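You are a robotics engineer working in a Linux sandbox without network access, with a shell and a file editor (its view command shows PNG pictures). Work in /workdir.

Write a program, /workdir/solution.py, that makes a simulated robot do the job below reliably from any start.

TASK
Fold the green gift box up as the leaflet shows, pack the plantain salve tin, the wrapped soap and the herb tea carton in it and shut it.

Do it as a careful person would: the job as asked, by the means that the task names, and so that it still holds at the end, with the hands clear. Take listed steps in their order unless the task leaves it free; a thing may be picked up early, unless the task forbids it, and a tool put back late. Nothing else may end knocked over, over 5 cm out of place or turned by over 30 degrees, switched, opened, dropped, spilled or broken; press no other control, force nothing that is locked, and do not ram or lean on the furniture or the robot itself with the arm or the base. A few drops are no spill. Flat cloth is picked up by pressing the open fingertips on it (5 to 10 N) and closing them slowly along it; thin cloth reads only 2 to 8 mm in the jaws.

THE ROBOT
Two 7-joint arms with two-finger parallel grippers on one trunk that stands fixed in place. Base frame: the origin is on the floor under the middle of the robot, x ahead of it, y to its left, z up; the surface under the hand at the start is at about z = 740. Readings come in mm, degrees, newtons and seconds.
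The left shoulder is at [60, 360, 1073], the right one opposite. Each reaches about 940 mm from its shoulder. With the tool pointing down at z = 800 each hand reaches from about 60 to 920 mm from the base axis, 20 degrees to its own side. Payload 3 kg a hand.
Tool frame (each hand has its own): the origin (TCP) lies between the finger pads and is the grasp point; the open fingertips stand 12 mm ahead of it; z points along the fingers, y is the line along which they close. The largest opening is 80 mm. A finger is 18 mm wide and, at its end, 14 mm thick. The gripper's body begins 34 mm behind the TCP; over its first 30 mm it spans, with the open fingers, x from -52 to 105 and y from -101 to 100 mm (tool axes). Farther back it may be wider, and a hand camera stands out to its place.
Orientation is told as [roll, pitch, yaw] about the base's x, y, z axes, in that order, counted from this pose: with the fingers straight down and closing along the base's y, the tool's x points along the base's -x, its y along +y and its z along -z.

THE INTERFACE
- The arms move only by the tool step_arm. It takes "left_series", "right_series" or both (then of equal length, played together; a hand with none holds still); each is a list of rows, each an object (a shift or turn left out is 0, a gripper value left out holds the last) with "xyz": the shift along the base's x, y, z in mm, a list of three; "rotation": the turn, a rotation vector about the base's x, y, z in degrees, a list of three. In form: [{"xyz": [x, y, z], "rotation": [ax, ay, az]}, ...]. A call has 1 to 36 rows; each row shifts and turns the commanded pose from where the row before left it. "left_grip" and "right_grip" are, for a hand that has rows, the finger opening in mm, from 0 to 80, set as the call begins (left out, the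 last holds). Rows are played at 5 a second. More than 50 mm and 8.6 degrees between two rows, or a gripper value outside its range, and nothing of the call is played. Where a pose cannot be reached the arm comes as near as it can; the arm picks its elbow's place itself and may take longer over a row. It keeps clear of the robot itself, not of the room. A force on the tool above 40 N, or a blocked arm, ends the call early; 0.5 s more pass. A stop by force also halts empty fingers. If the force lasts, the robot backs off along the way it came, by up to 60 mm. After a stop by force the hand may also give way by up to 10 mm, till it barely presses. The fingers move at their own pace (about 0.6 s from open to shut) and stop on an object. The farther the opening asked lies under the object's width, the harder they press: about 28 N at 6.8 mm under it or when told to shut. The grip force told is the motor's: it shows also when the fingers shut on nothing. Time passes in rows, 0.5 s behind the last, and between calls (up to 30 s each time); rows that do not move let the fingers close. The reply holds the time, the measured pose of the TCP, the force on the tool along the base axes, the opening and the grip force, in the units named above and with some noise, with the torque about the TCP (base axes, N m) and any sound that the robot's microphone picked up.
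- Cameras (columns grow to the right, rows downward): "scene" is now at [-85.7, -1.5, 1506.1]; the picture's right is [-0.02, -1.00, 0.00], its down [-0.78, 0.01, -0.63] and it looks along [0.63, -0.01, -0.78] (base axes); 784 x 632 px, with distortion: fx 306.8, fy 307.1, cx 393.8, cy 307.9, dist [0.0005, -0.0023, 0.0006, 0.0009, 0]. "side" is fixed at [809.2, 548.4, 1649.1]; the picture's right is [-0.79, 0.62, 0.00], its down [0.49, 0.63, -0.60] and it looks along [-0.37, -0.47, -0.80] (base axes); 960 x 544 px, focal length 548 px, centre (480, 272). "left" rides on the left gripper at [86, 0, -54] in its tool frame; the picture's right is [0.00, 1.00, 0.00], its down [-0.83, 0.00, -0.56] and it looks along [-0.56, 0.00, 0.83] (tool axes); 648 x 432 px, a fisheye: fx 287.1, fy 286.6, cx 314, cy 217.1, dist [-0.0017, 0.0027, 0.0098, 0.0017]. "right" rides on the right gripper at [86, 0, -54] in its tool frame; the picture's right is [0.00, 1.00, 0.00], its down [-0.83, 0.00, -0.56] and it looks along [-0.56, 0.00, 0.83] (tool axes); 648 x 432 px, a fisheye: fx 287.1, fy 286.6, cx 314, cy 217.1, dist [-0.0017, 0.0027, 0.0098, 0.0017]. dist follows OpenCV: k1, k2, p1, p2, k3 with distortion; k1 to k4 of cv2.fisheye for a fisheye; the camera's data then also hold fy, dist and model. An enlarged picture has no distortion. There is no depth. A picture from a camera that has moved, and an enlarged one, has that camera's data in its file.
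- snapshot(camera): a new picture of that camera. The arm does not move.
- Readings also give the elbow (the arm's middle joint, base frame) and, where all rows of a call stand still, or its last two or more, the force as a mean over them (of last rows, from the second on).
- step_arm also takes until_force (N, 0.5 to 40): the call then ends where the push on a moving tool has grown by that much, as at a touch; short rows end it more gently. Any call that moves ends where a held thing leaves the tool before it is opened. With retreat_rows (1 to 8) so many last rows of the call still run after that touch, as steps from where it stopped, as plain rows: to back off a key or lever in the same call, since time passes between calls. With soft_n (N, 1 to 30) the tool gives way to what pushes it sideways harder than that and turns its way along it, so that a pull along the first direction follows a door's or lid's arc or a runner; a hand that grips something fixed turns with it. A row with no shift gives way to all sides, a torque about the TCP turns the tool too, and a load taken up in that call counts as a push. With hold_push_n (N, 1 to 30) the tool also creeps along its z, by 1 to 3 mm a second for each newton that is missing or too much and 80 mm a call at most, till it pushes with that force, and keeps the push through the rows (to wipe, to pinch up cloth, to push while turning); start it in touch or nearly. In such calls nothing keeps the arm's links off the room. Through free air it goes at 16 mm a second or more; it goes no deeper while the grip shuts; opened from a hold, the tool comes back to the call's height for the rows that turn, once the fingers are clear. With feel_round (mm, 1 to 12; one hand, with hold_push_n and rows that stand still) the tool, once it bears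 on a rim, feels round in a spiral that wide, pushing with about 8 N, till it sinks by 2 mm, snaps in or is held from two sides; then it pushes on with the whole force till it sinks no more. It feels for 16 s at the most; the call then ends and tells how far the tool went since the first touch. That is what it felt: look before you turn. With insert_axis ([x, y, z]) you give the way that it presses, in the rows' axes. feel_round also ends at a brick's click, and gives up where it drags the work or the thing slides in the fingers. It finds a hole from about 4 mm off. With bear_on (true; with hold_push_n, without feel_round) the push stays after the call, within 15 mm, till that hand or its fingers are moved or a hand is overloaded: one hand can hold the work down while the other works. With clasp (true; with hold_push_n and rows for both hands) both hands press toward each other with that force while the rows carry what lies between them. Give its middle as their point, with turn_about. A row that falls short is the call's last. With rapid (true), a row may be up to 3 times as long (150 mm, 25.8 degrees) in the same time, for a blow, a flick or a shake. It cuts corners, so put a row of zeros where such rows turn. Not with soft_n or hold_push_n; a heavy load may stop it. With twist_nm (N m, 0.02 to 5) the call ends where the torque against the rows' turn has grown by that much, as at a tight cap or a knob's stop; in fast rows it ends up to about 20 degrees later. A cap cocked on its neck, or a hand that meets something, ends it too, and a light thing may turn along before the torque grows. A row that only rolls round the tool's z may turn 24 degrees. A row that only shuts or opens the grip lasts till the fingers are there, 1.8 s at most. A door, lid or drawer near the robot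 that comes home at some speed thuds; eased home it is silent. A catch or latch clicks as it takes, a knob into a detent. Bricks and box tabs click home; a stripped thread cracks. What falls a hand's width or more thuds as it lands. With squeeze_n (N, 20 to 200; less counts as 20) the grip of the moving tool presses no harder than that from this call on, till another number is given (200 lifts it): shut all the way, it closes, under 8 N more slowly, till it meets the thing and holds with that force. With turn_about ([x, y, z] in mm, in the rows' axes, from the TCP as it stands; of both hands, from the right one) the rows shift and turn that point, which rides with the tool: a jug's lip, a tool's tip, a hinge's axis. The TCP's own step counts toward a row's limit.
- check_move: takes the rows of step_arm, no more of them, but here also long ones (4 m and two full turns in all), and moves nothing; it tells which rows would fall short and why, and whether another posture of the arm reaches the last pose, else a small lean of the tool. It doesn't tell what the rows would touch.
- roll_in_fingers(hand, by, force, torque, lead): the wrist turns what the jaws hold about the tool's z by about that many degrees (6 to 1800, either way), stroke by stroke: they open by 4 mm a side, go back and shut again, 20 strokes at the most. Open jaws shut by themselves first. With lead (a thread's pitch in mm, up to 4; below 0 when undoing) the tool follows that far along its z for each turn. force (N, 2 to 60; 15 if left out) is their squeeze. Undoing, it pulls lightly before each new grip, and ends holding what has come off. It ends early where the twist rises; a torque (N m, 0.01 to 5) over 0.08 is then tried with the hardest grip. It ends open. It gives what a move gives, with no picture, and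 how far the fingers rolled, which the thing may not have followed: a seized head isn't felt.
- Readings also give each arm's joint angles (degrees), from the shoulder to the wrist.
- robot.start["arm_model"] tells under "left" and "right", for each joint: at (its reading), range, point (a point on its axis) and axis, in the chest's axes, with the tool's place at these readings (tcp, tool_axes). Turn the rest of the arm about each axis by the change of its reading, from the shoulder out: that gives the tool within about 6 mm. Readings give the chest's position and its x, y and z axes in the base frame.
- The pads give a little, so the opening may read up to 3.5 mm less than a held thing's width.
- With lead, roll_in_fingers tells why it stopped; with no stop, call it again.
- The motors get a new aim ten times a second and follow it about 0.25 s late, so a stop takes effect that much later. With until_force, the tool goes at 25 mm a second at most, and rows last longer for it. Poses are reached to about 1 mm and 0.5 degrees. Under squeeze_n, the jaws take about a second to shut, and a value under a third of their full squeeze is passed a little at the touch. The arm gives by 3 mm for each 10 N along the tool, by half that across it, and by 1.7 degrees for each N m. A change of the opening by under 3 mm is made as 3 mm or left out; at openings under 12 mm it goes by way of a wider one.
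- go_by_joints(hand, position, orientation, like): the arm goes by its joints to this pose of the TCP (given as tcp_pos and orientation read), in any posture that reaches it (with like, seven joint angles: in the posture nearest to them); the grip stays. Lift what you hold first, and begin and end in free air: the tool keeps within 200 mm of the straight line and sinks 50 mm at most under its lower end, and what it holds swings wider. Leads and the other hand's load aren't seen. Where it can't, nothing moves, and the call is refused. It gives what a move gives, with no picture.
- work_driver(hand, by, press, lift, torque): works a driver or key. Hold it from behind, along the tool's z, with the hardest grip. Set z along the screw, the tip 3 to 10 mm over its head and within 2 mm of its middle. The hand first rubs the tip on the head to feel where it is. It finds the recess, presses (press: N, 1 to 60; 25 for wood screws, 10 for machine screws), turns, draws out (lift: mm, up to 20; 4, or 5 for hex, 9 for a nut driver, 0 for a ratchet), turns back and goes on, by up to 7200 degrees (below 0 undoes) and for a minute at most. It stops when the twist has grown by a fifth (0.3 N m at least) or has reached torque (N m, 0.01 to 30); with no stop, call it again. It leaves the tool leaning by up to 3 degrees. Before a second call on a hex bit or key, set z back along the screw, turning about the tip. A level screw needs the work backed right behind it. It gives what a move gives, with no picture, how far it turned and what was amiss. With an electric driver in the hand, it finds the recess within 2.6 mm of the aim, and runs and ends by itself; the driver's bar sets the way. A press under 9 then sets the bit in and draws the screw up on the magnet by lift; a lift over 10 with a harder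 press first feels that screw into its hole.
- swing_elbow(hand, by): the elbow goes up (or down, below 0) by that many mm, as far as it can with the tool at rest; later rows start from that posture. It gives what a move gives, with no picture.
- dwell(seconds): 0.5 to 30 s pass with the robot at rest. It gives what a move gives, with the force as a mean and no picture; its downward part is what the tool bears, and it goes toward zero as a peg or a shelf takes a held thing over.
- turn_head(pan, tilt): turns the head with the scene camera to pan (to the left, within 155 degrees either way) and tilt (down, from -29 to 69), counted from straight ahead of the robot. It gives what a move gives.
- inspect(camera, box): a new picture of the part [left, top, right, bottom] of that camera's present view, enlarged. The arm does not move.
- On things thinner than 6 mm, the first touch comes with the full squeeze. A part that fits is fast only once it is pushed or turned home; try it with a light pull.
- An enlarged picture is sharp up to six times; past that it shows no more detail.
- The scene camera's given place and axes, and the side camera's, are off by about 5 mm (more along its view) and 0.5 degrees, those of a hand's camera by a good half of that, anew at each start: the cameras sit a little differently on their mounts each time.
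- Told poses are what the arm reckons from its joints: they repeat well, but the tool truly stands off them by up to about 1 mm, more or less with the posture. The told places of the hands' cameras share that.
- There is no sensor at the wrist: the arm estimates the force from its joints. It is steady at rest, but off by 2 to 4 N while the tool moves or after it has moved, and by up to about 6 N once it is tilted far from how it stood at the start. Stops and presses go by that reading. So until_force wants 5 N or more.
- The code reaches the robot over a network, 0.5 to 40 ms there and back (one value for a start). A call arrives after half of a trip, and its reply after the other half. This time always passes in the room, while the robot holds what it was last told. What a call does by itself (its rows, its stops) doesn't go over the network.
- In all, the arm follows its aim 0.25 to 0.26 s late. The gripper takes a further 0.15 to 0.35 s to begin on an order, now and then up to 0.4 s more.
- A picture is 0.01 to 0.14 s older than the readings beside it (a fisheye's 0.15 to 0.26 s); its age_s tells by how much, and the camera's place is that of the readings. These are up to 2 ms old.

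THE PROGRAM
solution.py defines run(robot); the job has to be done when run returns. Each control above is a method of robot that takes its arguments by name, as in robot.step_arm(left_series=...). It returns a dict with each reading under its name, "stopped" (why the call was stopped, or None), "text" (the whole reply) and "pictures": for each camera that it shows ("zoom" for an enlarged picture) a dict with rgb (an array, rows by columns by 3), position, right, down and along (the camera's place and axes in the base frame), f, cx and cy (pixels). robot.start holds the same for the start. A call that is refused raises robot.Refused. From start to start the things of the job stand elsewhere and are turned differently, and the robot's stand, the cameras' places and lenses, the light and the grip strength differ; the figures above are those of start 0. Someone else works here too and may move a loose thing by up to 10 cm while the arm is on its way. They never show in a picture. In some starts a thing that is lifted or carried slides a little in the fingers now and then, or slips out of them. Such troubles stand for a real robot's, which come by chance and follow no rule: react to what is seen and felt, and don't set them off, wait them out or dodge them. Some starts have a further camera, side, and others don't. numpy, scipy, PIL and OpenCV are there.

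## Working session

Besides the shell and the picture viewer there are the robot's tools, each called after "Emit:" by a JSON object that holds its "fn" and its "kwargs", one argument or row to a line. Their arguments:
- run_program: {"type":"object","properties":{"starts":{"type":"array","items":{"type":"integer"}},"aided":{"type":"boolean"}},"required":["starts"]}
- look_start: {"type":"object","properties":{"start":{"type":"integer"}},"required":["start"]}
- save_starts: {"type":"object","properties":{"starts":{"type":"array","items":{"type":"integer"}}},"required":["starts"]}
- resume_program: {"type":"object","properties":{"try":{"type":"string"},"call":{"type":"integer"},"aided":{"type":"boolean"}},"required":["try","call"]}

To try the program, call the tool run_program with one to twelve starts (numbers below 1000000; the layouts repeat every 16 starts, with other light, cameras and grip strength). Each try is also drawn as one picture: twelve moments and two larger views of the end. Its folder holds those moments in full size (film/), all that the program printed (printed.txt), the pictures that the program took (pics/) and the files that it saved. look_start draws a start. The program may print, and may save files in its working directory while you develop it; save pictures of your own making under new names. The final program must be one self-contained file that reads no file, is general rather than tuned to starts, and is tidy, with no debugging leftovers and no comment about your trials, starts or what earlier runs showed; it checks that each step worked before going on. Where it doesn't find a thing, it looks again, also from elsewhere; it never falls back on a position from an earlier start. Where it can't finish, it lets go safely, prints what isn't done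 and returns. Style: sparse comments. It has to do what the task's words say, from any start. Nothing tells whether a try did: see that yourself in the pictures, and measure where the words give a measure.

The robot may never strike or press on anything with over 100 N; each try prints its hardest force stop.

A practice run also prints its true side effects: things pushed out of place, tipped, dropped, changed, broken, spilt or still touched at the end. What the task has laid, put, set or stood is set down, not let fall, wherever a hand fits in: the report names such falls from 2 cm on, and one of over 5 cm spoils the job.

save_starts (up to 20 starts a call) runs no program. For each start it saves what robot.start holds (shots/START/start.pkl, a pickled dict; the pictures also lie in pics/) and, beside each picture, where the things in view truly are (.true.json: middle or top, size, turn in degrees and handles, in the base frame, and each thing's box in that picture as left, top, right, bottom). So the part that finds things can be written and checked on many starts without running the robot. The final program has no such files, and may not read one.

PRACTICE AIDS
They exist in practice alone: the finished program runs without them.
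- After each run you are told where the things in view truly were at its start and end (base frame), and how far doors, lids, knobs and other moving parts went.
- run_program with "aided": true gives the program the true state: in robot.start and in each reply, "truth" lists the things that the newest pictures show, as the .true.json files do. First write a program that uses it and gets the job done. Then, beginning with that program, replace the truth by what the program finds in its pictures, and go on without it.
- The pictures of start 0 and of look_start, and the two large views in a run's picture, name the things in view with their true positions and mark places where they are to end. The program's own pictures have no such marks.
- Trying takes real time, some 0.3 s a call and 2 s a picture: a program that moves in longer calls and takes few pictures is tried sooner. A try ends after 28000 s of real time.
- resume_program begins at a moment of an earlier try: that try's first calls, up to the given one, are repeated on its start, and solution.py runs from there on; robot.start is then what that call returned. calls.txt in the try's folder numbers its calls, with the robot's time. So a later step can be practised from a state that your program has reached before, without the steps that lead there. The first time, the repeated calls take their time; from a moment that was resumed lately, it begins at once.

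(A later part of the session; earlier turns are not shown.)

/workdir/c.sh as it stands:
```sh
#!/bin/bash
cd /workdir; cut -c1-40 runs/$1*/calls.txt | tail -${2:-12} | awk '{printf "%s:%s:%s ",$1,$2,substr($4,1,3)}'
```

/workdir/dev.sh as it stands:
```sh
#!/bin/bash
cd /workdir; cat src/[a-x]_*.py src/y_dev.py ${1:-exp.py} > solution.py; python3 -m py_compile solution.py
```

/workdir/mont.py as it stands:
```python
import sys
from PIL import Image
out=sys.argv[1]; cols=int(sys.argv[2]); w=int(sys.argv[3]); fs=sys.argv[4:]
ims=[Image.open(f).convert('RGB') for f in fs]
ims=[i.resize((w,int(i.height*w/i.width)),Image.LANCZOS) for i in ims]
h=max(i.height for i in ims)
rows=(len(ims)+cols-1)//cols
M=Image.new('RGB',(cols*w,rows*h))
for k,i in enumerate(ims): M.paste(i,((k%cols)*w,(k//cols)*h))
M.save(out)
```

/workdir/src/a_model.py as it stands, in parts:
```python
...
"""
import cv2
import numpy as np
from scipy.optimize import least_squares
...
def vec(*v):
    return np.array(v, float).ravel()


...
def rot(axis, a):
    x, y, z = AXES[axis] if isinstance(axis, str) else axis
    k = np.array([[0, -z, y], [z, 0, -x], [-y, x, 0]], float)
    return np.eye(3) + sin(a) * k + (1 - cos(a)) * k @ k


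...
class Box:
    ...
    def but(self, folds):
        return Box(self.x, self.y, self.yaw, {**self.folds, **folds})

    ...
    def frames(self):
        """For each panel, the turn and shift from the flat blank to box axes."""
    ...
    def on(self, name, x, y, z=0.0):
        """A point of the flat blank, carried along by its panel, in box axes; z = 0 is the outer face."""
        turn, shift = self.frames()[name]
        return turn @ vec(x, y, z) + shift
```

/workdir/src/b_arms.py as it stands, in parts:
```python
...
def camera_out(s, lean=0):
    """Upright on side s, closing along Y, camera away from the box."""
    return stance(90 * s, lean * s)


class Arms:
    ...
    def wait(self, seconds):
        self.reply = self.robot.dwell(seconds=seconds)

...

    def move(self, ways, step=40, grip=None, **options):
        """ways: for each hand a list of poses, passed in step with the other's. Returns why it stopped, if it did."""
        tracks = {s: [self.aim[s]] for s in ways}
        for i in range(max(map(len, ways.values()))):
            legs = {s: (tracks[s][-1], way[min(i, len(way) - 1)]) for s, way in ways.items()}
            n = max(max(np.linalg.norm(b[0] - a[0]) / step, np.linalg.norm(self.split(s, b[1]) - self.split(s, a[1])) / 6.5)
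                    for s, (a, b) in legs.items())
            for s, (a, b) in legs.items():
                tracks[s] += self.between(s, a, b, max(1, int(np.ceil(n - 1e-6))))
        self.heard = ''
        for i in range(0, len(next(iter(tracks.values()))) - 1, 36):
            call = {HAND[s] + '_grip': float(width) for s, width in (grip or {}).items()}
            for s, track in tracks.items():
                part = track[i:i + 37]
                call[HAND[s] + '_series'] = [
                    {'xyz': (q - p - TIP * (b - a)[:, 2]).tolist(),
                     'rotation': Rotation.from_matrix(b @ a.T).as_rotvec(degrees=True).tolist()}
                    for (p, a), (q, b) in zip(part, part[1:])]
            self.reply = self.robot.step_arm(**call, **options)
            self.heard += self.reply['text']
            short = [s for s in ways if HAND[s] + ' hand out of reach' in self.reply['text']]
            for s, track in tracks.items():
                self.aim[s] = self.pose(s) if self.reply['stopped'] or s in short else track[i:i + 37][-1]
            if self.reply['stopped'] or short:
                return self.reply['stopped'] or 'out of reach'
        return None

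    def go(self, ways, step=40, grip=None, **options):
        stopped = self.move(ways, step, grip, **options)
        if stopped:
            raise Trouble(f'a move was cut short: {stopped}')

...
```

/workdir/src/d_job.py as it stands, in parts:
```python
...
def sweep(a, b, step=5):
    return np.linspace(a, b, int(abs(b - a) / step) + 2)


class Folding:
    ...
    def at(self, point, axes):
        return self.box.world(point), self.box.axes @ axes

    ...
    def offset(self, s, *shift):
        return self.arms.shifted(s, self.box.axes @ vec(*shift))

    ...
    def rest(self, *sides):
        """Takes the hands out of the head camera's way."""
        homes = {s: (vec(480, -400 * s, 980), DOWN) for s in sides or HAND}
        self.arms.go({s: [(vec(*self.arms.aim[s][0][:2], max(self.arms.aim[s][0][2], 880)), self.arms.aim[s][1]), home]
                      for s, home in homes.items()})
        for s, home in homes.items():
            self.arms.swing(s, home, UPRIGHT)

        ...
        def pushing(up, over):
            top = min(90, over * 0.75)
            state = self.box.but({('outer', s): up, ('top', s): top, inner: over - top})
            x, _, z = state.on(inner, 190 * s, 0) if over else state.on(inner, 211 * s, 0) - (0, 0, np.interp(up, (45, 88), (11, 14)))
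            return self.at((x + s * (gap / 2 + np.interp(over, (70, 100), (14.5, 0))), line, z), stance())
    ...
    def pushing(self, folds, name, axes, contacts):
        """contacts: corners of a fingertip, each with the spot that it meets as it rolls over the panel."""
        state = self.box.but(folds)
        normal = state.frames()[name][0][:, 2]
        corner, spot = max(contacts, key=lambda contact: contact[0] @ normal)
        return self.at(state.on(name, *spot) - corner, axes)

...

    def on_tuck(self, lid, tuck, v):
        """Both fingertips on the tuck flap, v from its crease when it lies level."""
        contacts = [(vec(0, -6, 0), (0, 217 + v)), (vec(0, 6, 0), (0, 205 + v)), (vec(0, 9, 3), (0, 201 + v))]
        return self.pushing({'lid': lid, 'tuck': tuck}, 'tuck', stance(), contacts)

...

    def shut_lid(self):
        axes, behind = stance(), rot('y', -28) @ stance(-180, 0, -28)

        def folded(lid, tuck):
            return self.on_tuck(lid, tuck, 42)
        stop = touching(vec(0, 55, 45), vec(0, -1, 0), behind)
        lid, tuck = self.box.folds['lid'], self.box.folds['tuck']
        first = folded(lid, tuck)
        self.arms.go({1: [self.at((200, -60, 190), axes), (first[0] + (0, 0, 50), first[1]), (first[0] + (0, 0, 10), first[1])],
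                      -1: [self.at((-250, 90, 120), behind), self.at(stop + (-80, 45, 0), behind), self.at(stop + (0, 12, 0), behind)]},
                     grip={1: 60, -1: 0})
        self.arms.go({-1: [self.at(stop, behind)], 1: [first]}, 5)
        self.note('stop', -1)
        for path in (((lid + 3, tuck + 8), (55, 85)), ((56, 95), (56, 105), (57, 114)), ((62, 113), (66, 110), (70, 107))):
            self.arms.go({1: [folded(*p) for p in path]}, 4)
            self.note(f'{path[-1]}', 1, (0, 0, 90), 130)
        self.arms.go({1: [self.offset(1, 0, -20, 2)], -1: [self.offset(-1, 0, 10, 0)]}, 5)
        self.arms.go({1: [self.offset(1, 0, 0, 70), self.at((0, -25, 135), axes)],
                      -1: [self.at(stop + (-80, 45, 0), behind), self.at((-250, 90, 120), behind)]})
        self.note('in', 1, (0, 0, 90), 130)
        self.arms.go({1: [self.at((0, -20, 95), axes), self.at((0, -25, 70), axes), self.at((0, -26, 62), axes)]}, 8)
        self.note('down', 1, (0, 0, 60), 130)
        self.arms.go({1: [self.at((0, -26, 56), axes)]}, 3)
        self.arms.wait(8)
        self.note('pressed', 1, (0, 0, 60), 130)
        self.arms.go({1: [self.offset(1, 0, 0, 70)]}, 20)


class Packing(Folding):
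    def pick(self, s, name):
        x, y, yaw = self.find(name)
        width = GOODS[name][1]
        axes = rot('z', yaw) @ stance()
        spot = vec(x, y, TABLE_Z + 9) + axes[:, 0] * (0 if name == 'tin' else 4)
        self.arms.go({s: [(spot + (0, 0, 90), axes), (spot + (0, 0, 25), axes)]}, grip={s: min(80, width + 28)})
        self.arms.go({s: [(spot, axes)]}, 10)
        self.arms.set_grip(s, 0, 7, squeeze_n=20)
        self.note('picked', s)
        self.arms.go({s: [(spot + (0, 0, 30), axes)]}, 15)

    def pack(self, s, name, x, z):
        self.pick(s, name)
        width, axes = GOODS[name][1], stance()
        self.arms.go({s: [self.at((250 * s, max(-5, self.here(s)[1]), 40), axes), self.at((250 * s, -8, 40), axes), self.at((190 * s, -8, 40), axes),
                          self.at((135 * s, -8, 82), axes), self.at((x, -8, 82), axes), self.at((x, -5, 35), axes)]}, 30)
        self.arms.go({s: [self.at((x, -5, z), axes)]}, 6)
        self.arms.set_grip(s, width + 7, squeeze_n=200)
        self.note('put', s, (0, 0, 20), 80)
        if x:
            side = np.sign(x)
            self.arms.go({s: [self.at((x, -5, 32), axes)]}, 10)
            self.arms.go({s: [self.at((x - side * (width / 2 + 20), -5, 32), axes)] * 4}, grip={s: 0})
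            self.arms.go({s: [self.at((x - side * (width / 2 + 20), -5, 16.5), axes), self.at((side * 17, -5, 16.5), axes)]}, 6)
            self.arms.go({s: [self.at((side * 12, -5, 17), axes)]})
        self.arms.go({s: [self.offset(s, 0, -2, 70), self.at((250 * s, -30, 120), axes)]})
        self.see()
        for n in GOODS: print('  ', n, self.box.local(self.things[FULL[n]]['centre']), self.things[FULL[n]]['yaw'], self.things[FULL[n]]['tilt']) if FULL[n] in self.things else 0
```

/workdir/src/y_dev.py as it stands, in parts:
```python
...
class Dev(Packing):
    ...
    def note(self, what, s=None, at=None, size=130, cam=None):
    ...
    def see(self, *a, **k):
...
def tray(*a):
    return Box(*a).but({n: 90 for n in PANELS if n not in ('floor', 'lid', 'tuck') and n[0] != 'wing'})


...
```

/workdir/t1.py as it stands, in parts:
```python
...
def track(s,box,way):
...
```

View /workdir/v/leaf.png

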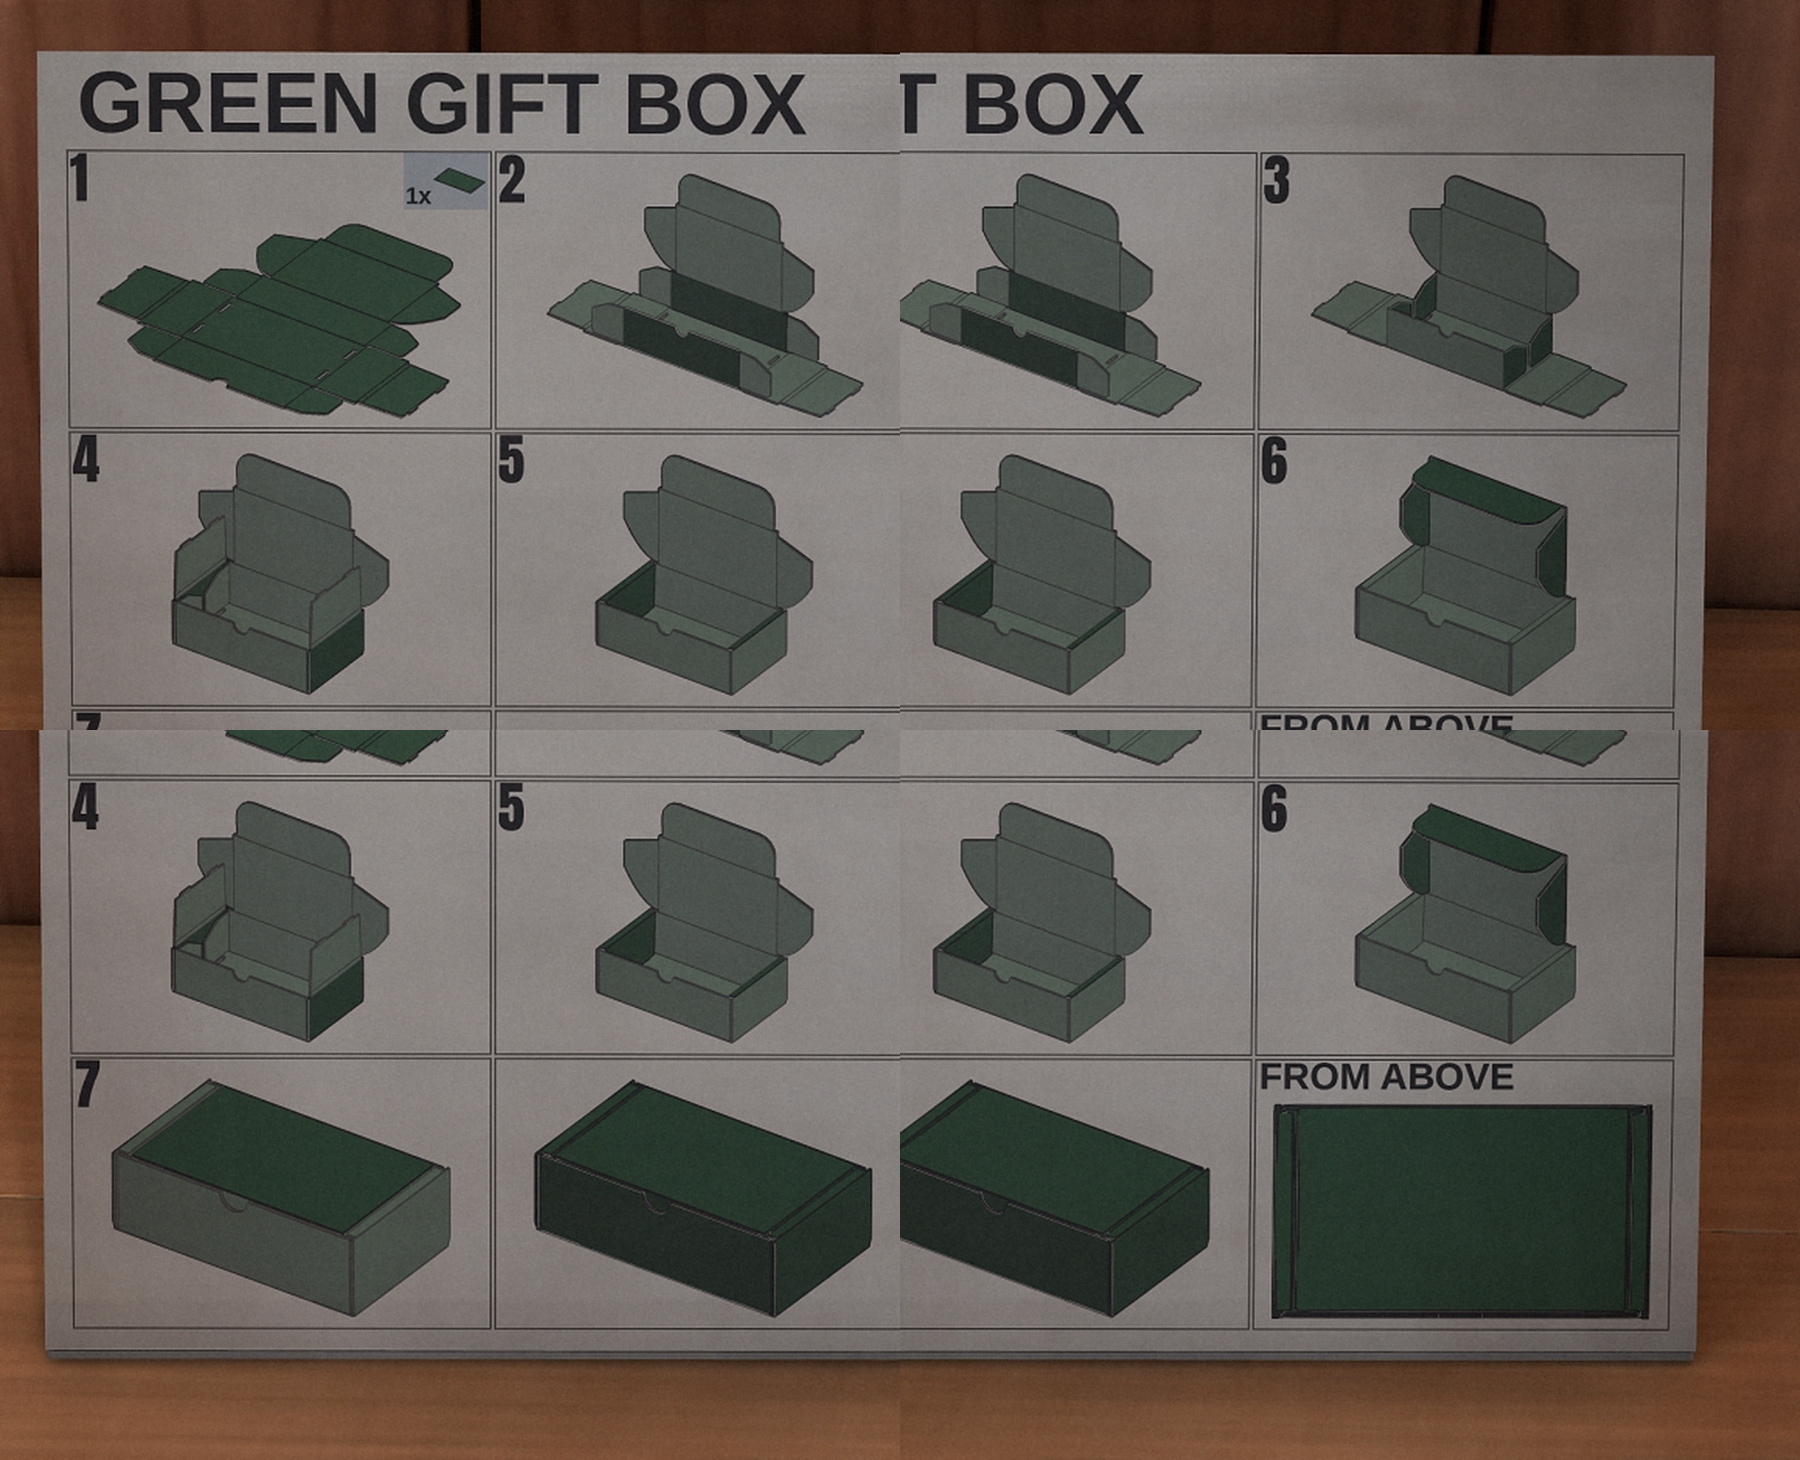

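```bash
cd /workdir && ./c.sh 045 60; cat runs/045_start15/printed.txt | cut -c1-260 | tail -40; cat z.sh; ls runs/045_start15 runs/045_start15/pics | head -80
```

```text
378:649.5:ste 379:649.5:ins 380:651.9:ste 381:660.4:dwe 382:660.4:ins 383:662.3:ste 384:664.0:ste 385:664.0:ins 386:667.1:ste 387:669.7:ste 388:674.3:ste 389:676.0:go_ 390:676.8:go_ 391:676.8:ins 392:676.8:ins 393:680.1:ste 394:683.6:ste 395:683.6:ins 396:685.8:ste 397:693.2:dwe 398:693.3:ins 399:695.2:ste 400:695.2:ins 401:695.2:ins 402:695.2:ins 403:696.3:ste 404:699.0:ste 405:699.0:ins 406:701.6:ste 407:710.1:dwe 408:710.1:ins 409:712.8:ste 410:716.5:ste 411:718.0:go_ 412:718.0:ins 413:718.0:ins 414:726.1:ste 415:727.2:ste 416:728.5:ste 417:732.8:ste 418:732.8:ins 419:734.6:ste 420:734.6:ins 421:736.5:ste 422:736.5:ins 423:738.1:ste 424:740.2:ste 425:740.2:ins 426:743.2:ste 427:743.2:ins 428:744.1:ste 429:752.6:dwe 430:752.6:ins 431:754.0:ste 432:760.7:ste 433:761.4:go_ 434:762.1:go_ 435:772.6:dwe 436:772.6:ins 437:772.7:ins [608] tuck 90: r p[ 51.   38.2 164.4] e[-1.   0.3  2.3] F[-4.1  2.1  6.1] g49.6 front=90 innerL=90 topL=90 wingR=89 outerL=90 tuck=93 lid=9 topR=90 back=89 innerR=89 box[ 1. -2.  1.] yaw0.0 tilt0
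  see Box(584.4,-1.2,-90.3) front~89 back~91 tuck=54 feL=90 beL=89 outerL=90 topL=90 innerL=90 feR=90 beR~90 wingR=89 outerR=90 topR=90 innerR=89 res 0.6
[643] grip front: r p[ 11.  -52.6  33. ] e[ 1.   0.1 -0.5] F[ 0.6 -1.9  0. ] g3.0 q[ 25  34  10 118 -12  29 -45]
[650] wing 90: l p[-85.1  49.9 112.4] e[-0.6  0.3 -0.4] F[ 0.9  0.3 -1.4] g50.0 wingL=93 lid=-0 outerR=90 back=90 tuck=43 box[-1.2  0.6  2. ] yaw0.3 tilt0
[660] wing held: l p[-59.3  69.5 113.8] e[ 0.1  0.3 -0.1] F[ 0.4 -0.7 -1.1] g50.3 wingL=151 lid=-4 back=89 box[-1.3  1.6  1. ] yaw0.3 tilt0
[664] wing: l p[-178.4   50.8  110.5] e[ 0.4  0.3 -0.7] F[ 2.7  0.5 -0.1] g50.0 wingL=90 lid=-1 box[-1.3  1.6  1. ] yaw0.3 tilt0
  see Box(585.7,-0.4,-90.3) front~90 back~90 lid~-2 tuck=43 feL=89 beL=89 wingL=90 outerL=90 topL=90 innerL=90 feR=89 beR~90 wingR=89 outerR=90 topR=90 innerR=89 res 0.8
[684] tuck 90: r p[ -0.    8.6 160.7] e[-0.   0.2  1.8] F[ 0.6 -1.3  4.9] g59.9 tuck=86 lid=5 back=90 box[-0.4  0.3  1. ] yaw0.3 tilt0
[693] tuck held: r p[  0.2  17.4 145.8] e[ 0.2 -0.5  1.1] F[ 1.3 -1.5  4.8] g59.9 tuck=125 lid=3 box[-0.4  0.3  1. ] yaw0.3 tilt0
[695] tuck off: r p[  0.1  28.6 190.6] e[0.1 0.2 0. ] F[ 0.3 -1.2 -2. ] g59.9 tuck=74 lid=2 box[-0.4  0.3  1. ] yaw0.3 tilt0
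  see Box(585.8,-0.4,-90.4) front=90 back=90 tuck=74 feL~89 beL=89 wingL=90 outerL~89 topL=90 innerL=90 feR~89 beR~90 wingR=89 outerR=90 topR=90 innerR=89 res 0.7
[699] lid 45: r p[ -0.6 -20.9 132.6] e[-0.6 -1.2  1.5] F[-0.3  0.1  4.7] g59.9 tuck=85 lid=41 feL=90 box[-0.5  9.2  1. ] yaw0.4 tilt0
[710] lid held: r p[ -0.2 -47.4  68.5] e[-0.2 -0.5  0.4] F[-0.6 -0.4  3. ] g59.9 tuck=95 lid=35 feR=89 box[-1.7 31.2  1. ] yaw0.4 tilt0
  see Box(617.0,1.0,-90.1) front~90 back~91 lid~21 tuck=74 feL=90 beL=90 wingL=89 outerL=90 topL=90 innerL=90 feR~89 beR~90 wingR=89 outerR=90 topR=90 innerR=89 res 0.6
[728] stop: l p[-0.1 62.4 45.2] e[-0.1  0.9  0.2] F[ 2.  -1.7  1.8] g0.0 q[   9   68   22   58   14   76 -172]
[733] (55, 85): r p[ -0.1 -62.5  87.5] e[-0.1  1.2 -0.2] F[0.2 0.6 2.1] g59.9 tuck=82 lid=25 box[-0.  1.  1.] yaw0.1 tilt0
[735] (57, 114): r p[ -0.1 -49.6  78.8] e[-0.1  0.5  1.5] F[ 1.5 -4.5  5.7] g59.9 lid=23 tuck=123 box[-0.  1.  1.] yaw0.1 tilt0
[736] (70, 107): r p[ -0.4 -55.7  58.5] e[-0.4  0.8  2.5] F[-0.1 -1.1  6.5] g59.9 tuck=134 box[-0. -0.  1.] yaw0.1 tilt0
[740] in: r p[  0.8 -24.9 133.9] e[ 0.8  0.1 -1.1] F[-0.3 -2.  -1.4] g59.9 tuck=80 lid=15 box[1. 9. 1.] yaw0.1 tilt0
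[743] down: r p[ -0.4 -25.6  62. ] e[-0.4  0.4  0. ] F[-0.7 -1.5  3. ] g59.9 tuck=102 lid=39 box[-0.1 54.   1. ] yaw1.1 tilt0
[753] pressed: r p[  0.1 -25.1  56.1] e[0.1 0.9 0.1] F[-0.5 -2.1  2.4] g59.9 tuck=108 box[-0.1 56.   1. ] yaw1.1 tilt0
  see Box(672.6,1.4,-89.1) front~90 back~90 lid~22 tuck~74 feL=89 beL=89 wingL=89 outerL=90 topL=90 innerL=90 feR~89 beR~90 wingR=89 outerR=90 topR=90 innerR=89 res 0.5
#!/bin/bash
# z.sh run cols width sed-range
cd /workdir; python3 mont.py v/a.png $2 $3 $(ls runs/$1*/pics/*zoom.png | sed -n "${4:-1,\$p}")
runs/045_start15:
calls.txt
film
film.png
pics
printed.txt
solution.py

runs/045_start15/pics:
415_scene.json
415_scene.png
416_zoom.json
416_zoom.png
424_zoom.json
424_zoom.png
425_side.json
425_side.png
426_zoom.json
426_zoom.png
436_zoom.json
436_zoom.png
439_zoom.json
439_zoom.png
442_zoom.json
442_zoom.png
449_zoom.json
449_zoom.png
450_zoom.json
450_zoom.png
453_zoom.json
453_zoom.png
456_zoom.json
456_zoom.png
458_zoom.json
458_zoom.png
459_zoom.json
459_zoom.png
460_zoom.json
460_zoom.png
463_zoom.json
463_zoom.png
467_zoom.json
467_zoom.png
471_zoom.json
471_zoom.png
472_zoom.json
472_zoom.png
477_zoom.json
477_zoom.png
479_zoom.json
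479_zoom.png
481_zoom.json
481_zoom.png
484_zoom.json
484_zoom.png
486_zoom.json
486_zoom.png
490_zoom.json
490_zoom.png
496_zoom.json
496_zoom.png
497_zoom.json
497_zoom.png
```

```bash
cd /workdir && python3 - <<'E'
import re
s=open('src/d_job.py').read()
a=s.index("    def on_tuck(self"); b=s.index("class Packing")
open('keep/old_lid.py','w').write(s[a:b])
new='''    def shut_lid(self):
        """One finger on the tuck flap and one on the lid carry both down until the flap is behind the front wall."""
        gap, lid, tuck = 40, self.box.folds['lid'], self.box.folds['tuck']

        def on_tuck(a):
            contacts = [(vec(0, -gap / 2 - 14.5, 0), (0, 256)), (vec(0, -gap / 2, 0), (0, 241.5))]
            return self.pushing({'lid': lid + np.interp(a, (tuck, tuck + 15), (0, 7)), 'tuck': a}, 'tuck', camera_out(1), contacts)

        def astride(a, lean):
            state, half = self.box.but({'lid': a, 'tuck': 112}), rot('x', lean) @ (0, gap / 2, 0)
            normals = [state.frames()[name][0][:, 2] for name in ('lid', 'tuck')]
            depths = [n @ (state.on(name, 0, 211) - t * half) for n, name, t in zip(normals, ('lid', 'tuck'), (1, -1))]
            return self.at(np.linalg.solve(normals + [vec(1, 0, 0)], depths + [0]), rot('x', lean) @ camera_out(1))

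        def on_lid(a, lean, y):
            return self.pushing({'lid': a}, 'lid', rot('x', lean) @ camera_out(1), [(rot('x', lean) @ (0, gap / 2, 0), (0, y))])
        first = on_tuck(tuck)
        self.arms.go({1: [self.at((200, -20, 240), camera_out(1)), (first[0] + (0, 0, 40), first[1]), (first[0] + (0, 0, 8), first[1])]}, grip={1: gap})
        self.arms.go({1: [on_tuck(a) for a in sweep(tuck, 98)]}, 6)
        self.note('tuck 98', 1, (0, 30, 140), 120)
        self.arms.go({1: [astride(a, np.interp(a, (15, 60), (0, 20))) for a in sweep(lid + 10, 35)]}, 5)
        self.note('lid 35', 1, (0, 0, 90), 130)
        self.arms.go({1: [astride(a, np.interp(a, (15, 60), (0, 20))) for a in sweep(35, 57)]}, 5)
        self.note('lid 57', 1, (0, 0, 90), 130)
        self.arms.go({1: [astride(a, np.interp(a, (15, 60), (0, 20))) for a in sweep(57, 66)]}, 4)
        self.note('lid 66', 1, (0, 0, 90), 130)
        self.arms.go({1: [on_lid(70, 6, 173), on_lid(76, 0, 176), on_lid(88, 0, 180)]}, 4)
        self.note('lid 88', 1, (0, 0, 60), 130)
        self.arms.go({1: [on_lid(93, 0, 180)]}, 3)
        self.arms.wait(8)
        self.note('pressed', 1, (0, 0, 60), 130)
        self.arms.go({1: [self.offset(1, 0, 0, 70)]}, 15)
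        self.note('free', 1, (0, 0, 60), 130)


'''
open('src/d_job.py','w').write(s[:a]+new+s[b:])
E
cat > exp.py <<'E'

START=tray(585.7,-0.4,-90.3).but({('wing',1):89,('wing',-1):90,'tuck':43})
def main(j,A):
    j.see()
    j.shut_lid()
    j.rest(); A.wait(10); j.see()
E
./dev.sh; cat dry.py | head -60; python3 dry.py | tail -20
```

```text
"""dry run of solution.py on offline IK"""
import sys,pickle,runpy,traceback,numpy as np
from scipy.spatial.transform import Rotation as Ro
from kin import ARM
D=np.diag([-1.,1,-1])
class Fake:
    Refused=RuntimeError
    def __init__(s,n=15,ik=True):
        s.start=pickle.load(open(f'/workdir/shots/{n}/start.pkl','rb')); s.r=dict(s.start); s.ik=ik; s.seen=set(); s.t=0
        s.q={h:np.array(s.r[h+'_joint angles']) for h in ARM}
        s.P={h:[np.array(s.r[h+'_tcp_pos']),Ro.from_euler('xyz',s.r[h+'_orientation'],degrees=True).as_matrix()@D] for h in ARM}
    def out(s):
        for h,(p,R) in s.P.items():
            s.r[h+'_tcp_pos']=p; s.r[h+'_orientation']=Ro.from_matrix(R@D).as_euler('xyz',degrees=True); s.r[h+'_joint angles']=s.q[h]
        s.r.update(text='',stopped=None,time_s=s.t); return dict(s.r)
    def step_arm(s,**k):
        for h in ARM:
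            if h+'_grip' in k: s.r[h+'_grip_width']=max(3,k[h+'_grip'])
            for row in k.get(h+'_series',[]):
                assert np.linalg.norm(row['xyz'])<=50 and np.linalg.norm(row['rotation'])<=8.6,row
                s.P[h]=[s.P[h][0]+row['xyz'],Ro.from_rotvec(row['rotation'],degrees=True).as_matrix()@s.P[h][1]]
                if s.ik:
                    q0=s.q[h]; s.q[h],e=ARM[h].ik(*s.P[h],q0,it=25)
                    w=tuple(f'{f.name}:{f.lineno}' for f in traceback.extract_stack() if 'solution' in f.filename and f.name not in('move','go'))
                    if (e>1 or abs(s.q[h]-q0).max()>35) and (h,w) not in s.seen: s.seen.add((h,w)); print('IK',h,w[-3:],round(e),'jump',round(abs(s.q[h]-q0).max()),s.P[h][0].round(),s.q[h].round())
        s.t+=.5+.2*max(len(k.get(h+'_series',[])) for h in ARM); return s.out()
    def go_by_joints(s,hand,position,orientation,like):
        s.P[hand]=[np.array(position),Ro.from_euler('xyz',orientation,degrees=True).as_matrix()@D]
        s.q[hand],e=ARM[hand].ik(*s.P[hand],like,it=200); s.t+=3
        if e>1: print('swing fails',hand,position,s.q[hand])
        return s.out()
    def dwell(s,seconds): s.t+=seconds; return s.out()
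if __name__=='__main__':
    m=runpy.run_path('solution.py'); Dv=m['Dev']
    Dv.note=lambda j,w,s=None,*a,**k: print(w,{h:q.round() for h,q in j.robot.q.items()}) if '-v' in sys.argv else None
    Dv.things={}; Dv.see=Dv.rod=lambda *a,**k:None
    f=Fake(); m['run'](f); print('time',f.t)
time 48.900000000000006
```

Emit:
{"fn": "resume_program", "kwargs": {
  "try": "045_start15",
  "call": 390,
  "aided": true
}}

```text
start 15: the program ran to its end; ended at 693 s after 14 calls; force stops 0; side effects: gift lid is still touched; gift flap is still touched; picture: runs/046_start15/film.png
truly, at the start (base frame, mm): green gift box middle [611.0, -10.0, 741.0], turned -89.0 degrees; plantain salve tin middle [721.0, 208.0, 749.0], turned -94.0 degrees; green gift box inside top [615.0, -10.0, 743.0], turned -89.0 degrees; wrapped soap middle [591.0, 286.0, 749.0], turned 25.0 degrees; herb tea carton middle [736.0, -393.0, 749.0], turned -177.0 degrees; green gift box right front ear middle [534.0, -125.0, 741.0], turned to -0.0 degrees (shut 90.0, open 0.0); green gift box right wall top middle [614.0, -164.0, 741.0], turned to 0.0 degrees (shut 90.0, open 0.0); green gift box right outer wall middle [613.0, -132.0, 741.0], turned to -0.0 degrees (shut 90.0, open 0.0); green gift box right inner wall middle [615.0, -195.0, 741.0], turned to 0.0 degrees (shut 90.0, open 0.0); green gift box front wall middle [530.0, -12.0, 741.0], turned to -0.0 degrees (shut 90.0, open 0.0); green gift box left inner wall middle [607.0, 175.0, 741.0], turned to 0.0 degrees (shut 90.0, open 0.0); green gift box left front ear middle [529.0, 101.0, 741.0], turned to -0.0 degrees (shut 90.0, open 0.0); green gift box right back ear middle [693.0, -122.0, 741.0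], turned to 0.0 degrees (shut 90.0, open 0.0); green gift box left wall top middle [608.0, 143.0, 741.0], turned to 0.0 degrees (shut 90.0, open 0.0); green gift box left outer wall middle [608.0, 112.0, 741.0], turned to -0.0 degrees (shut 90.0, open 0.0); green gift box back wall middle [692.0, -9.0, 741.0], turned to -0.0 degrees (shut 90.0, open 0.0)
truly, at the end (base frame, mm): green gift box middle [591.0, -2.0, 741.0], turned -90.0 degrees; plantain salve tin middle [584.0, -2.0, 752.0], turned -95.0 degrees; green gift box inside top [595.0, -2.0, 743.0], turned -90.0 degrees; wrapped soap middle [588.0, 51.0, 752.0], turned -1.0 degrees; herb tea carton middle [587.0, -55.0, 752.0], turned 180.0 degrees; green gift box tuck flap middle [544.0, -1.0, 812.0], turned to 104.2 degrees (shut 90.0, open 0.0); green gift box lid middle [595.0, -2.0, 818.0], turned to 66.5 degrees (shut 90.0, open 0.0); green gift box front wall middle [538.0, -1.0, 770.0], turned to 89.5 degrees (shut 90.0, open 0.0); green gift box right lid wing middle [586.0, -84.0, 799.0], turned to 88.8 degrees (shut 90.0, open 0.0); green gift box left lid wing middle [587.0, 81.0, 799.0], turned to 88.3 degrees (shut 90.0, open 0.0); green gift box right wall top middle [590.0, -92.0, 799.0], turned to 90.1 degrees (shut 90.0, open 0.0); green gift box left wall top middle [591.0, 89.0, 799.0], turned to 89.7 degrees (shut 90.0, open 0.0); green gift box back wall middle [642.0, -2.0, 770.0], turned to 91.2 degrees (shut 90.0, open 0.0); green gift box right front ear middle [560.0, -92.0, 769.0], turned to 89.4 degrees (shut 90.0, open 0.0); green gift box left front ear middle [561.0, 89.0, 769.0], turned to 89.4 degrees (shut 90.0, open 0.0); green gift box right inner wall middle [590.0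, -88.0, 771.0], turned to 89.1 degrees (shut 90.0, open 0.0)
truly, parts that move: green gift box right front ear turns from 90 (shut) to 0 (open) degrees: -0 at the start, -0 to 89.5 on the way, 89.4 at the end; green gift box right wall top turns from 90 (shut) to 0 (open) degrees: 0 at the start, 0 to 90.2 on the way, 90.1 at the end; green gift box right outer wall turns from 90 (shut) to 0 (open) degrees: -0 at the start, -0 to 89.5 on the way, 89.5 at the end; green gift box right inner wall turns from 90 (shut) to 0 (open) degrees: 0 at the start, 0 to 89.1 on the way, 89.1 at the end; green gift box front wall turns from 90 (shut) to 0 (open) degrees: -0 at the start, -0 to 90.5 on the way, 89.5 at the end; green gift box left inner wall turns from 90 (shut) to 0 (open) degrees: 0 at the start, 0 to 89.6 on the way, 89.6 at the end; green gift box left front ear turns from 90 (shut) to 0 (open) degrees: -0 at the start, -0 to 89.5 on the way, 89.4 at the end; green gift box right back ear turns from 90 (shut) to 0 (open) degrees: 0 at the start, 0 to 89.5 on the way, 89.5 at the end
  see Box(585.9,-1.3,-90.6) front~89 back~90 lid~-3 tuck~43 feL=89 beL~90 wingL=88 outerL=90 topL=90 innerL=90 feR=89 beR=89 wingR=89 outerR=90 topR=90 innerR=89 res 0.7
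[684] tuck 98: r p[  0.7  35.2 156.9] e[ 0.7 -0.2  1.8] F[ 0.8 -1.3  4.7] g40.3 tuck=94 lid=4 wingR=89 wingL=88 back=90 topR=90 topL=90 front=90 beR=90 innerR=89 beL=90 box[-0.3  0.1  1. ] yaw-0.4 tilt0
[688] lid 35: r p[  0.5  -7.2 116.2] e[0.5 0.4 1.4] F[-1.2  0.2  3.5] g40.7 tuck=113 lid=31 back=91 innerL=90 outerR=90 box[-0.3 -0.9  1. ] yaw-0.4 tilt0
[691] lid 57: r p[  0.4 -22.2  90.3] e[ 0.4 -0.6  1.1] F[-0.2 -0.5  3.2] g41.1 tuck=110 lid=55 feR=90 box[-0.3  1.1  1. ] yaw0.6 tilt0
[692] lid 66: r p[  0.7 -24.4  79.4] e[ 0.7 -0.1  0.6] F[0.2 1.  3.7] g40.3 tuck=104 lid=65 feL=89 box[0.6 5.1 1. ] yaw0.6 tilt0
a move was cut short: stopped in row 1 (right hand): the held thing left the tool; the commanded pose is now the measured one ['shut_lid:518', 'go:199']
[693] fail: l p[-400.  -109.9  239.9] e[ 0.2  0.1 -0. ] F[0.1 0.1 0.1] g50.0 q[ -5 -15  -1 148   0  47  -5] stopped in row 1 (right hand): the held thing left the tool; the commanded pose is now the measured one
[693] fail: r p[  0.7 -24.   79.3] e[0. 0. 0.] F[-0.5  1.9  0.7] g40.0 q[ 36  29  -1 121 -29  19 -27]
```

```bash
cd /workdir && python3 - <<'E'
s=open('src/b_arms.py').read()
s=s.replace('''    def move(self, ways, step=40, grip=None, **options):''','''    def move(self, ways, step=40, grip=None, carrying=False, **options):''')
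s=s.replace('''            if self.reply['stopped'] or short:
                return''','''            slipped = re.search(r'row (\\d+).*left the tool', self.reply['stopped'] or '')
            if slipped and not carrying:
                return self.move({s: track[min(i + int(slipped[1]), len(track) - 1):] for s, track in tracks.items()}, step, grip, **options)
            if self.reply['stopped'] or short:
                return''')
open('src/b_arms.py','w').write(s)
s=open('src/a_model.py').read()
s=s.replace('import cv2\n','import re\n\nimport cv2\n')
open('src/a_model.py','w').write(s)
E
grep -rhoi "stopped[^;]*;" runs/*/printed.txt | sed 's/[0-9.]\+/N/g' | sort | uniq -c | sort -rn | head -20; ./dev.sh
```

```text
      8 stopped in row N (right hand): the force on the tool passed its limit at N N (the readings are from after the stop);
      5 stopped in row N (right hand): the held thing left the tool;
      3 stopped in row N (left hand): the force on the tool passed its limit at N N (the readings are from after the stop);
```

Emit:
{"fn": "resume_program", "kwargs": {
  "try": "045_start15",
  "call": 390,
  "aided": true
}}

```text
start 15: the program ran to its end; ended at 723 s after 27 calls; force stops 0; side effects: none; picture: runs/047_start15/film.png
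truly, at the start (base frame, mm): green gift box middle [611.0, -10.0, 741.0], turned -89.0 degrees; plantain salve tin middle [721.0, 208.0, 749.0], turned -94.0 degrees; green gift box inside top [615.0, -10.0, 743.0], turned -89.0 degrees; wrapped soap middle [591.0, 286.0, 749.0], turned 25.0 degrees; herb tea carton middle [736.0, -393.0, 749.0], turned -177.0 degrees; green gift box right front ear middle [534.0, -125.0, 741.0], turned to -0.0 degrees (shut 90.0, open 0.0); green gift box right wall top middle [614.0, -164.0, 741.0], turned to 0.0 degrees (shut 90.0, open 0.0); green gift box right outer wall middle [613.0, -132.0, 741.0], turned to -0.0 degrees (shut 90.0, open 0.0); green gift box right inner wall middle [615.0, -195.0, 741.0], turned to 0.0 degrees (shut 90.0, open 0.0); green gift box front wall middle [530.0, -12.0, 741.0], turned to -0.0 degrees (shut 90.0, open 0.0); green gift box left inner wall middle [607.0, 175.0, 741.0], turned to 0.0 degrees (shut 90.0, open 0.0); green gift box left front ear middle [529.0, 101.0, 741.0], turned to -0.0 degrees (shut 90.0, open 0.0); green gift box right back ear middle [693.0, -122.0, 741.0], turned to 0.0 degrees (shut 90.0, open 0.0); green gift box left wall top middle [608.0, 143.0, 741.0], turned to 0.0 degrees (shut 90.0, open 0.0); green gift box left outer wall middle [608.0, 112.0, 741.0], turned to -0.0 degrees (shut 90.0, open 0.0); green gift box back wall middle [692.0, -9.0, 741.0], turned to -0.0 degrees (shut 90.0, open 0.0)
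truly, at the end (base frame, mm): green gift box middle [589.0, -2.0, 741.0], turned -91.0 degrees; plantain salve tin middle [584.0, -3.0, 752.0], turned -95.0 degrees; green gift box inside top [593.0, -2.0, 743.0], turned -91.0 degrees; wrapped soap middle [588.0, 51.0, 752.0], turned -1.0 degrees; herb tea carton middle [586.0, -57.0, 752.0], turned 179.0 degrees; green gift box right lid wing middle [585.0, -84.0, 812.0], turned to 88.8 degrees (shut 90.0, open 0.0); green gift box right wall top middle [588.0, -92.0, 799.0], turned to 90.1 degrees (shut 90.0, open 0.0); green gift box left lid wing middle [588.0, 81.0, 812.0], turned to 88.0 degrees (shut 90.0, open 0.0); green gift box left wall top middle [590.0, 89.0, 799.0], turned to 89.7 degrees (shut 90.0, open 0.0); green gift box right outer wall middle [588.0, -95.0, 770.0], turned to 89.5 degrees (shut 90.0, open 0.0); green gift box left outer wall middle [590.0, 92.0, 770.0], turned to 89.5 degrees (shut 90.0, open 0.0); green gift box right inner wall middle [588.0, -88.0, 771.0], turned to 89.2 degrees (shut 90.0, open 0.0); green gift box left inner wall middle [590.0, 85.0, 771.0], turned to 89.6 degrees (shut 90.0, open 0.0); green gift box right back ear middle [617.0, -92.0, 768.0], turned to 89.5 degrees (shut 90.0, open 0.0); green gift box tuck flap middle [534.0, -1.0, 851.0], turned to 51.1 degrees (shut 90.0, open 0.0); green gift box lid middle [599.0, -2.0, 828.0], turned to 52.8 degrees (shut 90.0, open 0.0)
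truly, parts that move: green gift box right front ear turns from 90 (shut) to 0 (open) degrees: -0 at the start, -0 to 89.5 on the way, 89.5 at the end; green gift box right wall top turns from 90 (shut) to 0 (open) degrees: 0 at the start, 0 to 90.1 on the way, 90.1 at the end; green gift box right outer wall turns from 90 (shut) to 0 (open) degrees: -0 at the start, -0 to 89.5 on the way, 89.5 at the end; green gift box right inner wall turns from 90 (shut) to 0 (open) degrees: 0 at the start, 0 to 89.2 on the way, 89.2 at the end; green gift box front wall turns from 90 (shut) to 0 (open) degrees: -0 at the start, -0 to 91.4 on the way, 91 at the end; green gift box left inner wall turns from 90 (shut) to 0 (open) degrees: 0 at the start, 0 to 89.6 on the way, 89.6 at the end; green gift box left front ear turns from 90 (shut) to 0 (open) degrees: -0 at the start, -0 to 89.5 on the way, 89.5 at the end; green gift box right back ear turns from 90 (shut) to 0 (open) degrees: 0 at the start, 0 to 89.5 on the way, 89.5 at the end
  see Box(585.8,-1.3,-90.5) front~90 back~90 tuck=43 feL=89 beL=89 wingL=88 outerL=90 topL=90 innerL=90 feR~90 beR=89 wingR=89 outerR=90 topR=90 innerR=89 res 1.0
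[684] tuck 98: r p[  0.4  32.9 155.5] e[ 0.4 -0.8  1.3] F[ 0.9 -1.1  4.4] g40.3 tuck=95 lid=5 wingR=89 wingL=88 back=90 topR=90 topL=90 front=90 innerR=89 innerL=90 beR=90 box[-0.3  0.2  1. ] yaw-0.5 tilt0
[688] lid 35: r p[  0.7  -6.9 117.8] e[ 0.7 -0.6  2.3] F[1.5 0.2 4.2] g40.7 tuck=111 lid=31 outerR=90 box[-0.3  0.2  1. ] yaw-0.5 tilt0
[691] lid 57: r p[  0.3 -21.8  92.3] e[ 0.3 -1.1  2.3] F[ 0.2 -0.7  3.9] g41.1 tuck=107 lid=54 feL=90 box[-0.4  2.2  1. ] yaw0.5 tilt0
[692] lid 66: r p[  0.3 -23.1  85.8] e[0.3 0.3 6.2] F[ 0.8  0.9 10.7] g41.1 tuck=103 lid=60 box[-0.4  5.2  1. ] yaw0.5 tilt0
[696] lid 88: r p[  0.1 -35.6  64.8] e[0.1 1.9 1.7] F[1.4 3.7 5.4] g40.3 tuck=56 lid=85 feR=90 box[0.6 5.2 1. ] yaw-0.5 tilt0
[706] pressed: r p[  0.4 -35.6  62.4] e[0.4 2.  5.4] F[ 3.5  1.5 13.4] g40.0 tuck=44 lid=86 front=91 box[0.6 5.2 1. ] yaw-0.5 tilt0
[707] free: r p[  1.2 -37.1 126.1] e[ 1.2  0.5 -0.9] F[-0.7 -0.  -2. ] g40.0 tuck=51 lid=53 box[0.6 3.2 1. ] yaw-0.5 tilt0
  see Box(589.0,-1.6,-90.7) front~91 back~91 lid~53 tuck=51 feL=90 beL=90 wingL=88 outerL=90 topL=90 innerL=90 feR~90 beR=90 wingR=89 outerR=90 topR=90 innerR=89 res 0.6
```

```bash
cd /workdir && cat chk.py; cat kin.py | head -70
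```

```text
import sys; sys.path.insert(0,'/workdir/src')
from a_model import *
from scipy.spatial import cKDTree
np.set_printoptions(precision=1,suppress=True,linewidth=200)
R0=np.diag([-1.,1.,-1.]); RB=rot('z',90)@R0
def hboxes(g):
    h=g/2
    B={'body':((-18,18),(-101,101),(-100,-34)),'hub':((-31,31),(-45,45),(-100,-60)),'link':((-40,40),(-40,40),(-260,-105)),
       'cam':((76,113),(-21,21),(-85,-47)),'stalk':((31,80),(-8,8),(-105,-75)),'black':((-52,-29),(-21,21),(-82,-40))}
    for s in(-1,1):
        B['tip%d'%s]=((-9,9),tuple(sorted((s*h,s*(h+14.5)))),(-6,12))
        B['mid%d'%s]=((-9,9),tuple(sorted((s*h,s*(h+20)))),(-20,-12))
        B['root%d'%s]=((-10,10),tuple(sorted((s*h,s*(h+26.5)))),(-34,-24))
    return B
def surf(b,d=4):
    ax=[np.linspace(lo,hi,int((hi-lo)/d)+2) for lo,hi in b]
    G=np.stack(np.meshgrid(*ax,indexing='ij'),-1); m=np.ones(G.shape[:3],bool); m[1:-1,1:-1,1:-1]=0
    return G[m]
def hpts(tip,R,g): return {k:(surf(b)-[0,0,12])@R.T+tip for k,b in hboxes(g).items()}
def pdist(P,poly):
    a=np.array(poly,float); b=np.roll(a,-1,0); d=b-a; r=P[:,None,:2]-a
    t=np.clip((r*d).sum(-1)/((d*d).sum(-1)+1e-9),0,1); e=np.linalg.norm(r-t[...,None]*d,axis=-1).min(1)
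    c=((a[:,1]>P[:,None,1])!=(b[:,1]>P[:,None,1]))&(r[...,0]<d[:,0]*r[...,1]/(d[:,1]+1e-12))
    e[c.sum(1)%2==1]=0
    return np.hypot(e,np.maximum(0,abs(P[:,2]-1.5)-1.5))
def clear(tip,R,g,folds,lim=8,skip=('tip',)):
    fr=Box(0,0,0).but(folds).frames(); out={}
    for k,P in hpts(np.array(tip,float),R,g).items():
        if P[:,2].min()<lim: out[k,'table']=round(P[:,2].min())
        if k.startswith(skip): continue
        for n,(_,_,_,poly) in PANELS.items():
            T,t=fr[n]; d=pdist((P-t)@T,poly).min()
            if d<lim: out[k,n]=round(d)
    return ' '.join(f'{a}/{b if isinstance(b,str) else b[0]+str(b[1])}:{v}' for (a,b),v in out.items())
def hh(a,b):
    A=hpts(np.array(a[0],float),*a[1:]);B=hpts(np.array(b[0],float),*b[1:])
    return min((round(cKDTree(P).query(Q)[0].min()),k,l) for k,P in A.items() for l,Q in B.items())
def side(s,lean): return rot('y',s*lean)@rot('z',-90*s)@RB
import numpy as np, pickle
from scipy.spatial.transform import Rotation as Ro
from lib import *
AM=pickle.load(open('/workdir/shots/0/start.pkl','rb'))['arm_model']
CH=np.array([0,0,1073.])
def rodr(a,t):
    K=np.array([[0,-a[2],a[1]],[a[2],0,-a[0]],[-a[1],a[0],0]]); return np.eye(3)+np.sin(t)*K+(1-np.cos(t))*K@K
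class Arm:
    def __init__(s,h):
        m=AM[h]; s.at=np.array(m['at']); s.lim=np.array(m['range']); s.P=np.array(m['point'])+CH
        s.A=np.array(m['axis']); s.A/=np.linalg.norm(s.A,axis=1)[:,None]; s.tcp=np.array(m['tcp'])+CH; s.T=np.array(m['tool_axes']).T
    def fk(s,q):
        R=np.eye(3); t=np.zeros(3); P=[];A=[]
        for i in range(7):
            P.append(R@s.P[i]+t); A.append(R@s.A[i])
            Q=rodr(s.A[i],np.radians(q[i]-s.at[i])); t=R@(s.P[i]-Q@s.P[i])+t; R=R@Q
        return R@s.tcp+t,R@s.T,np.array(P),np.array(A)
    def ik(s,p,R,q,it=60,margin=2):
        q=np.array(q,float)
        for k in range(it):
            x,X,P,A=s.fk(q); e=np.r_[(p-x)/300,Ro.from_matrix(R@X.T).as_rotvec()]
            if np.linalg.norm(e)<1e-4: break
            J=np.r_[np.cross(A,x-P).T/300,A.T]
            u=(q-s.lim.mean(1))/(np.ptp(s.lim,axis=1)/2); W=np.diag(1/(1+8*u**8))
            Ji=W@J.T@np.linalg.inv(J@W@J.T+1e-3*np.eye(6))
            dq=Ji@e+(np.eye(7)-Ji@J)@(-.05*u**7)*(k<3)
            dq*=min(1,.3/np.abs(dq).max()); q=np.clip(q+np.degrees(dq),s.lim[:,0]+margin,s.lim[:,1]-margin)
        return q,np.linalg.norm(e)*300
    def track(s,way,q=None):
        q=s.at if q is None else q; p,R=s.fk(q)[:2]; worst=0
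        for p1,R1 in way:
            rv=Ro.from_matrix(R1@R.T).as_rotvec(); n=int(max(np.linalg.norm(p1-p)/40,np.linalg.norm(rv)/.14))+1
            for i in range(1,n+1):
                q,e=s.ik(p+(p1-p)*i/n,Ro.from_rotvec(rv*i/n).as_matrix()@R,q); worst=max(worst,e)
            p,R=p1,R1
        return q,worst
ARM={h:Arm(h) for h in('left','right')}
if __name__=='__main__':
    F=Frame(611,-10,-89)
    print(ARM['left'].track([F.tip([-120,0,3],rot('y',-30)@rot('z',90)@RB)]),[9.3, 39.5, 12.6, 115.2, 54.5, 25.2, 59.5])
    print(ARM['right'].track([F.tip([50,-125,0],RB)]),[27.6, 31.7, 6.0, 130.5, -9.9, 18.1, 40.9])
    print(ARM['left'].track([F.tip([-100,30,200],rot('z',90)@RB),F.tip([10,40,100],rot('x',-15)@rot('z',180)@RB)]))
    print(ARM['left'].fk([9.3, 39.5, 12.6, 115.2, 54.5, 25.2, 59.5]))
    for h in ARM:
        for yaw in (-180,-135,-90,0,90,135,180):
            print(h,yaw,ARM[h].track([(np.array([480,0,800.]),rot('z',yaw/2)@R0),(np.array([480,0,760.]),rot('z',yaw)@R0)]))
```

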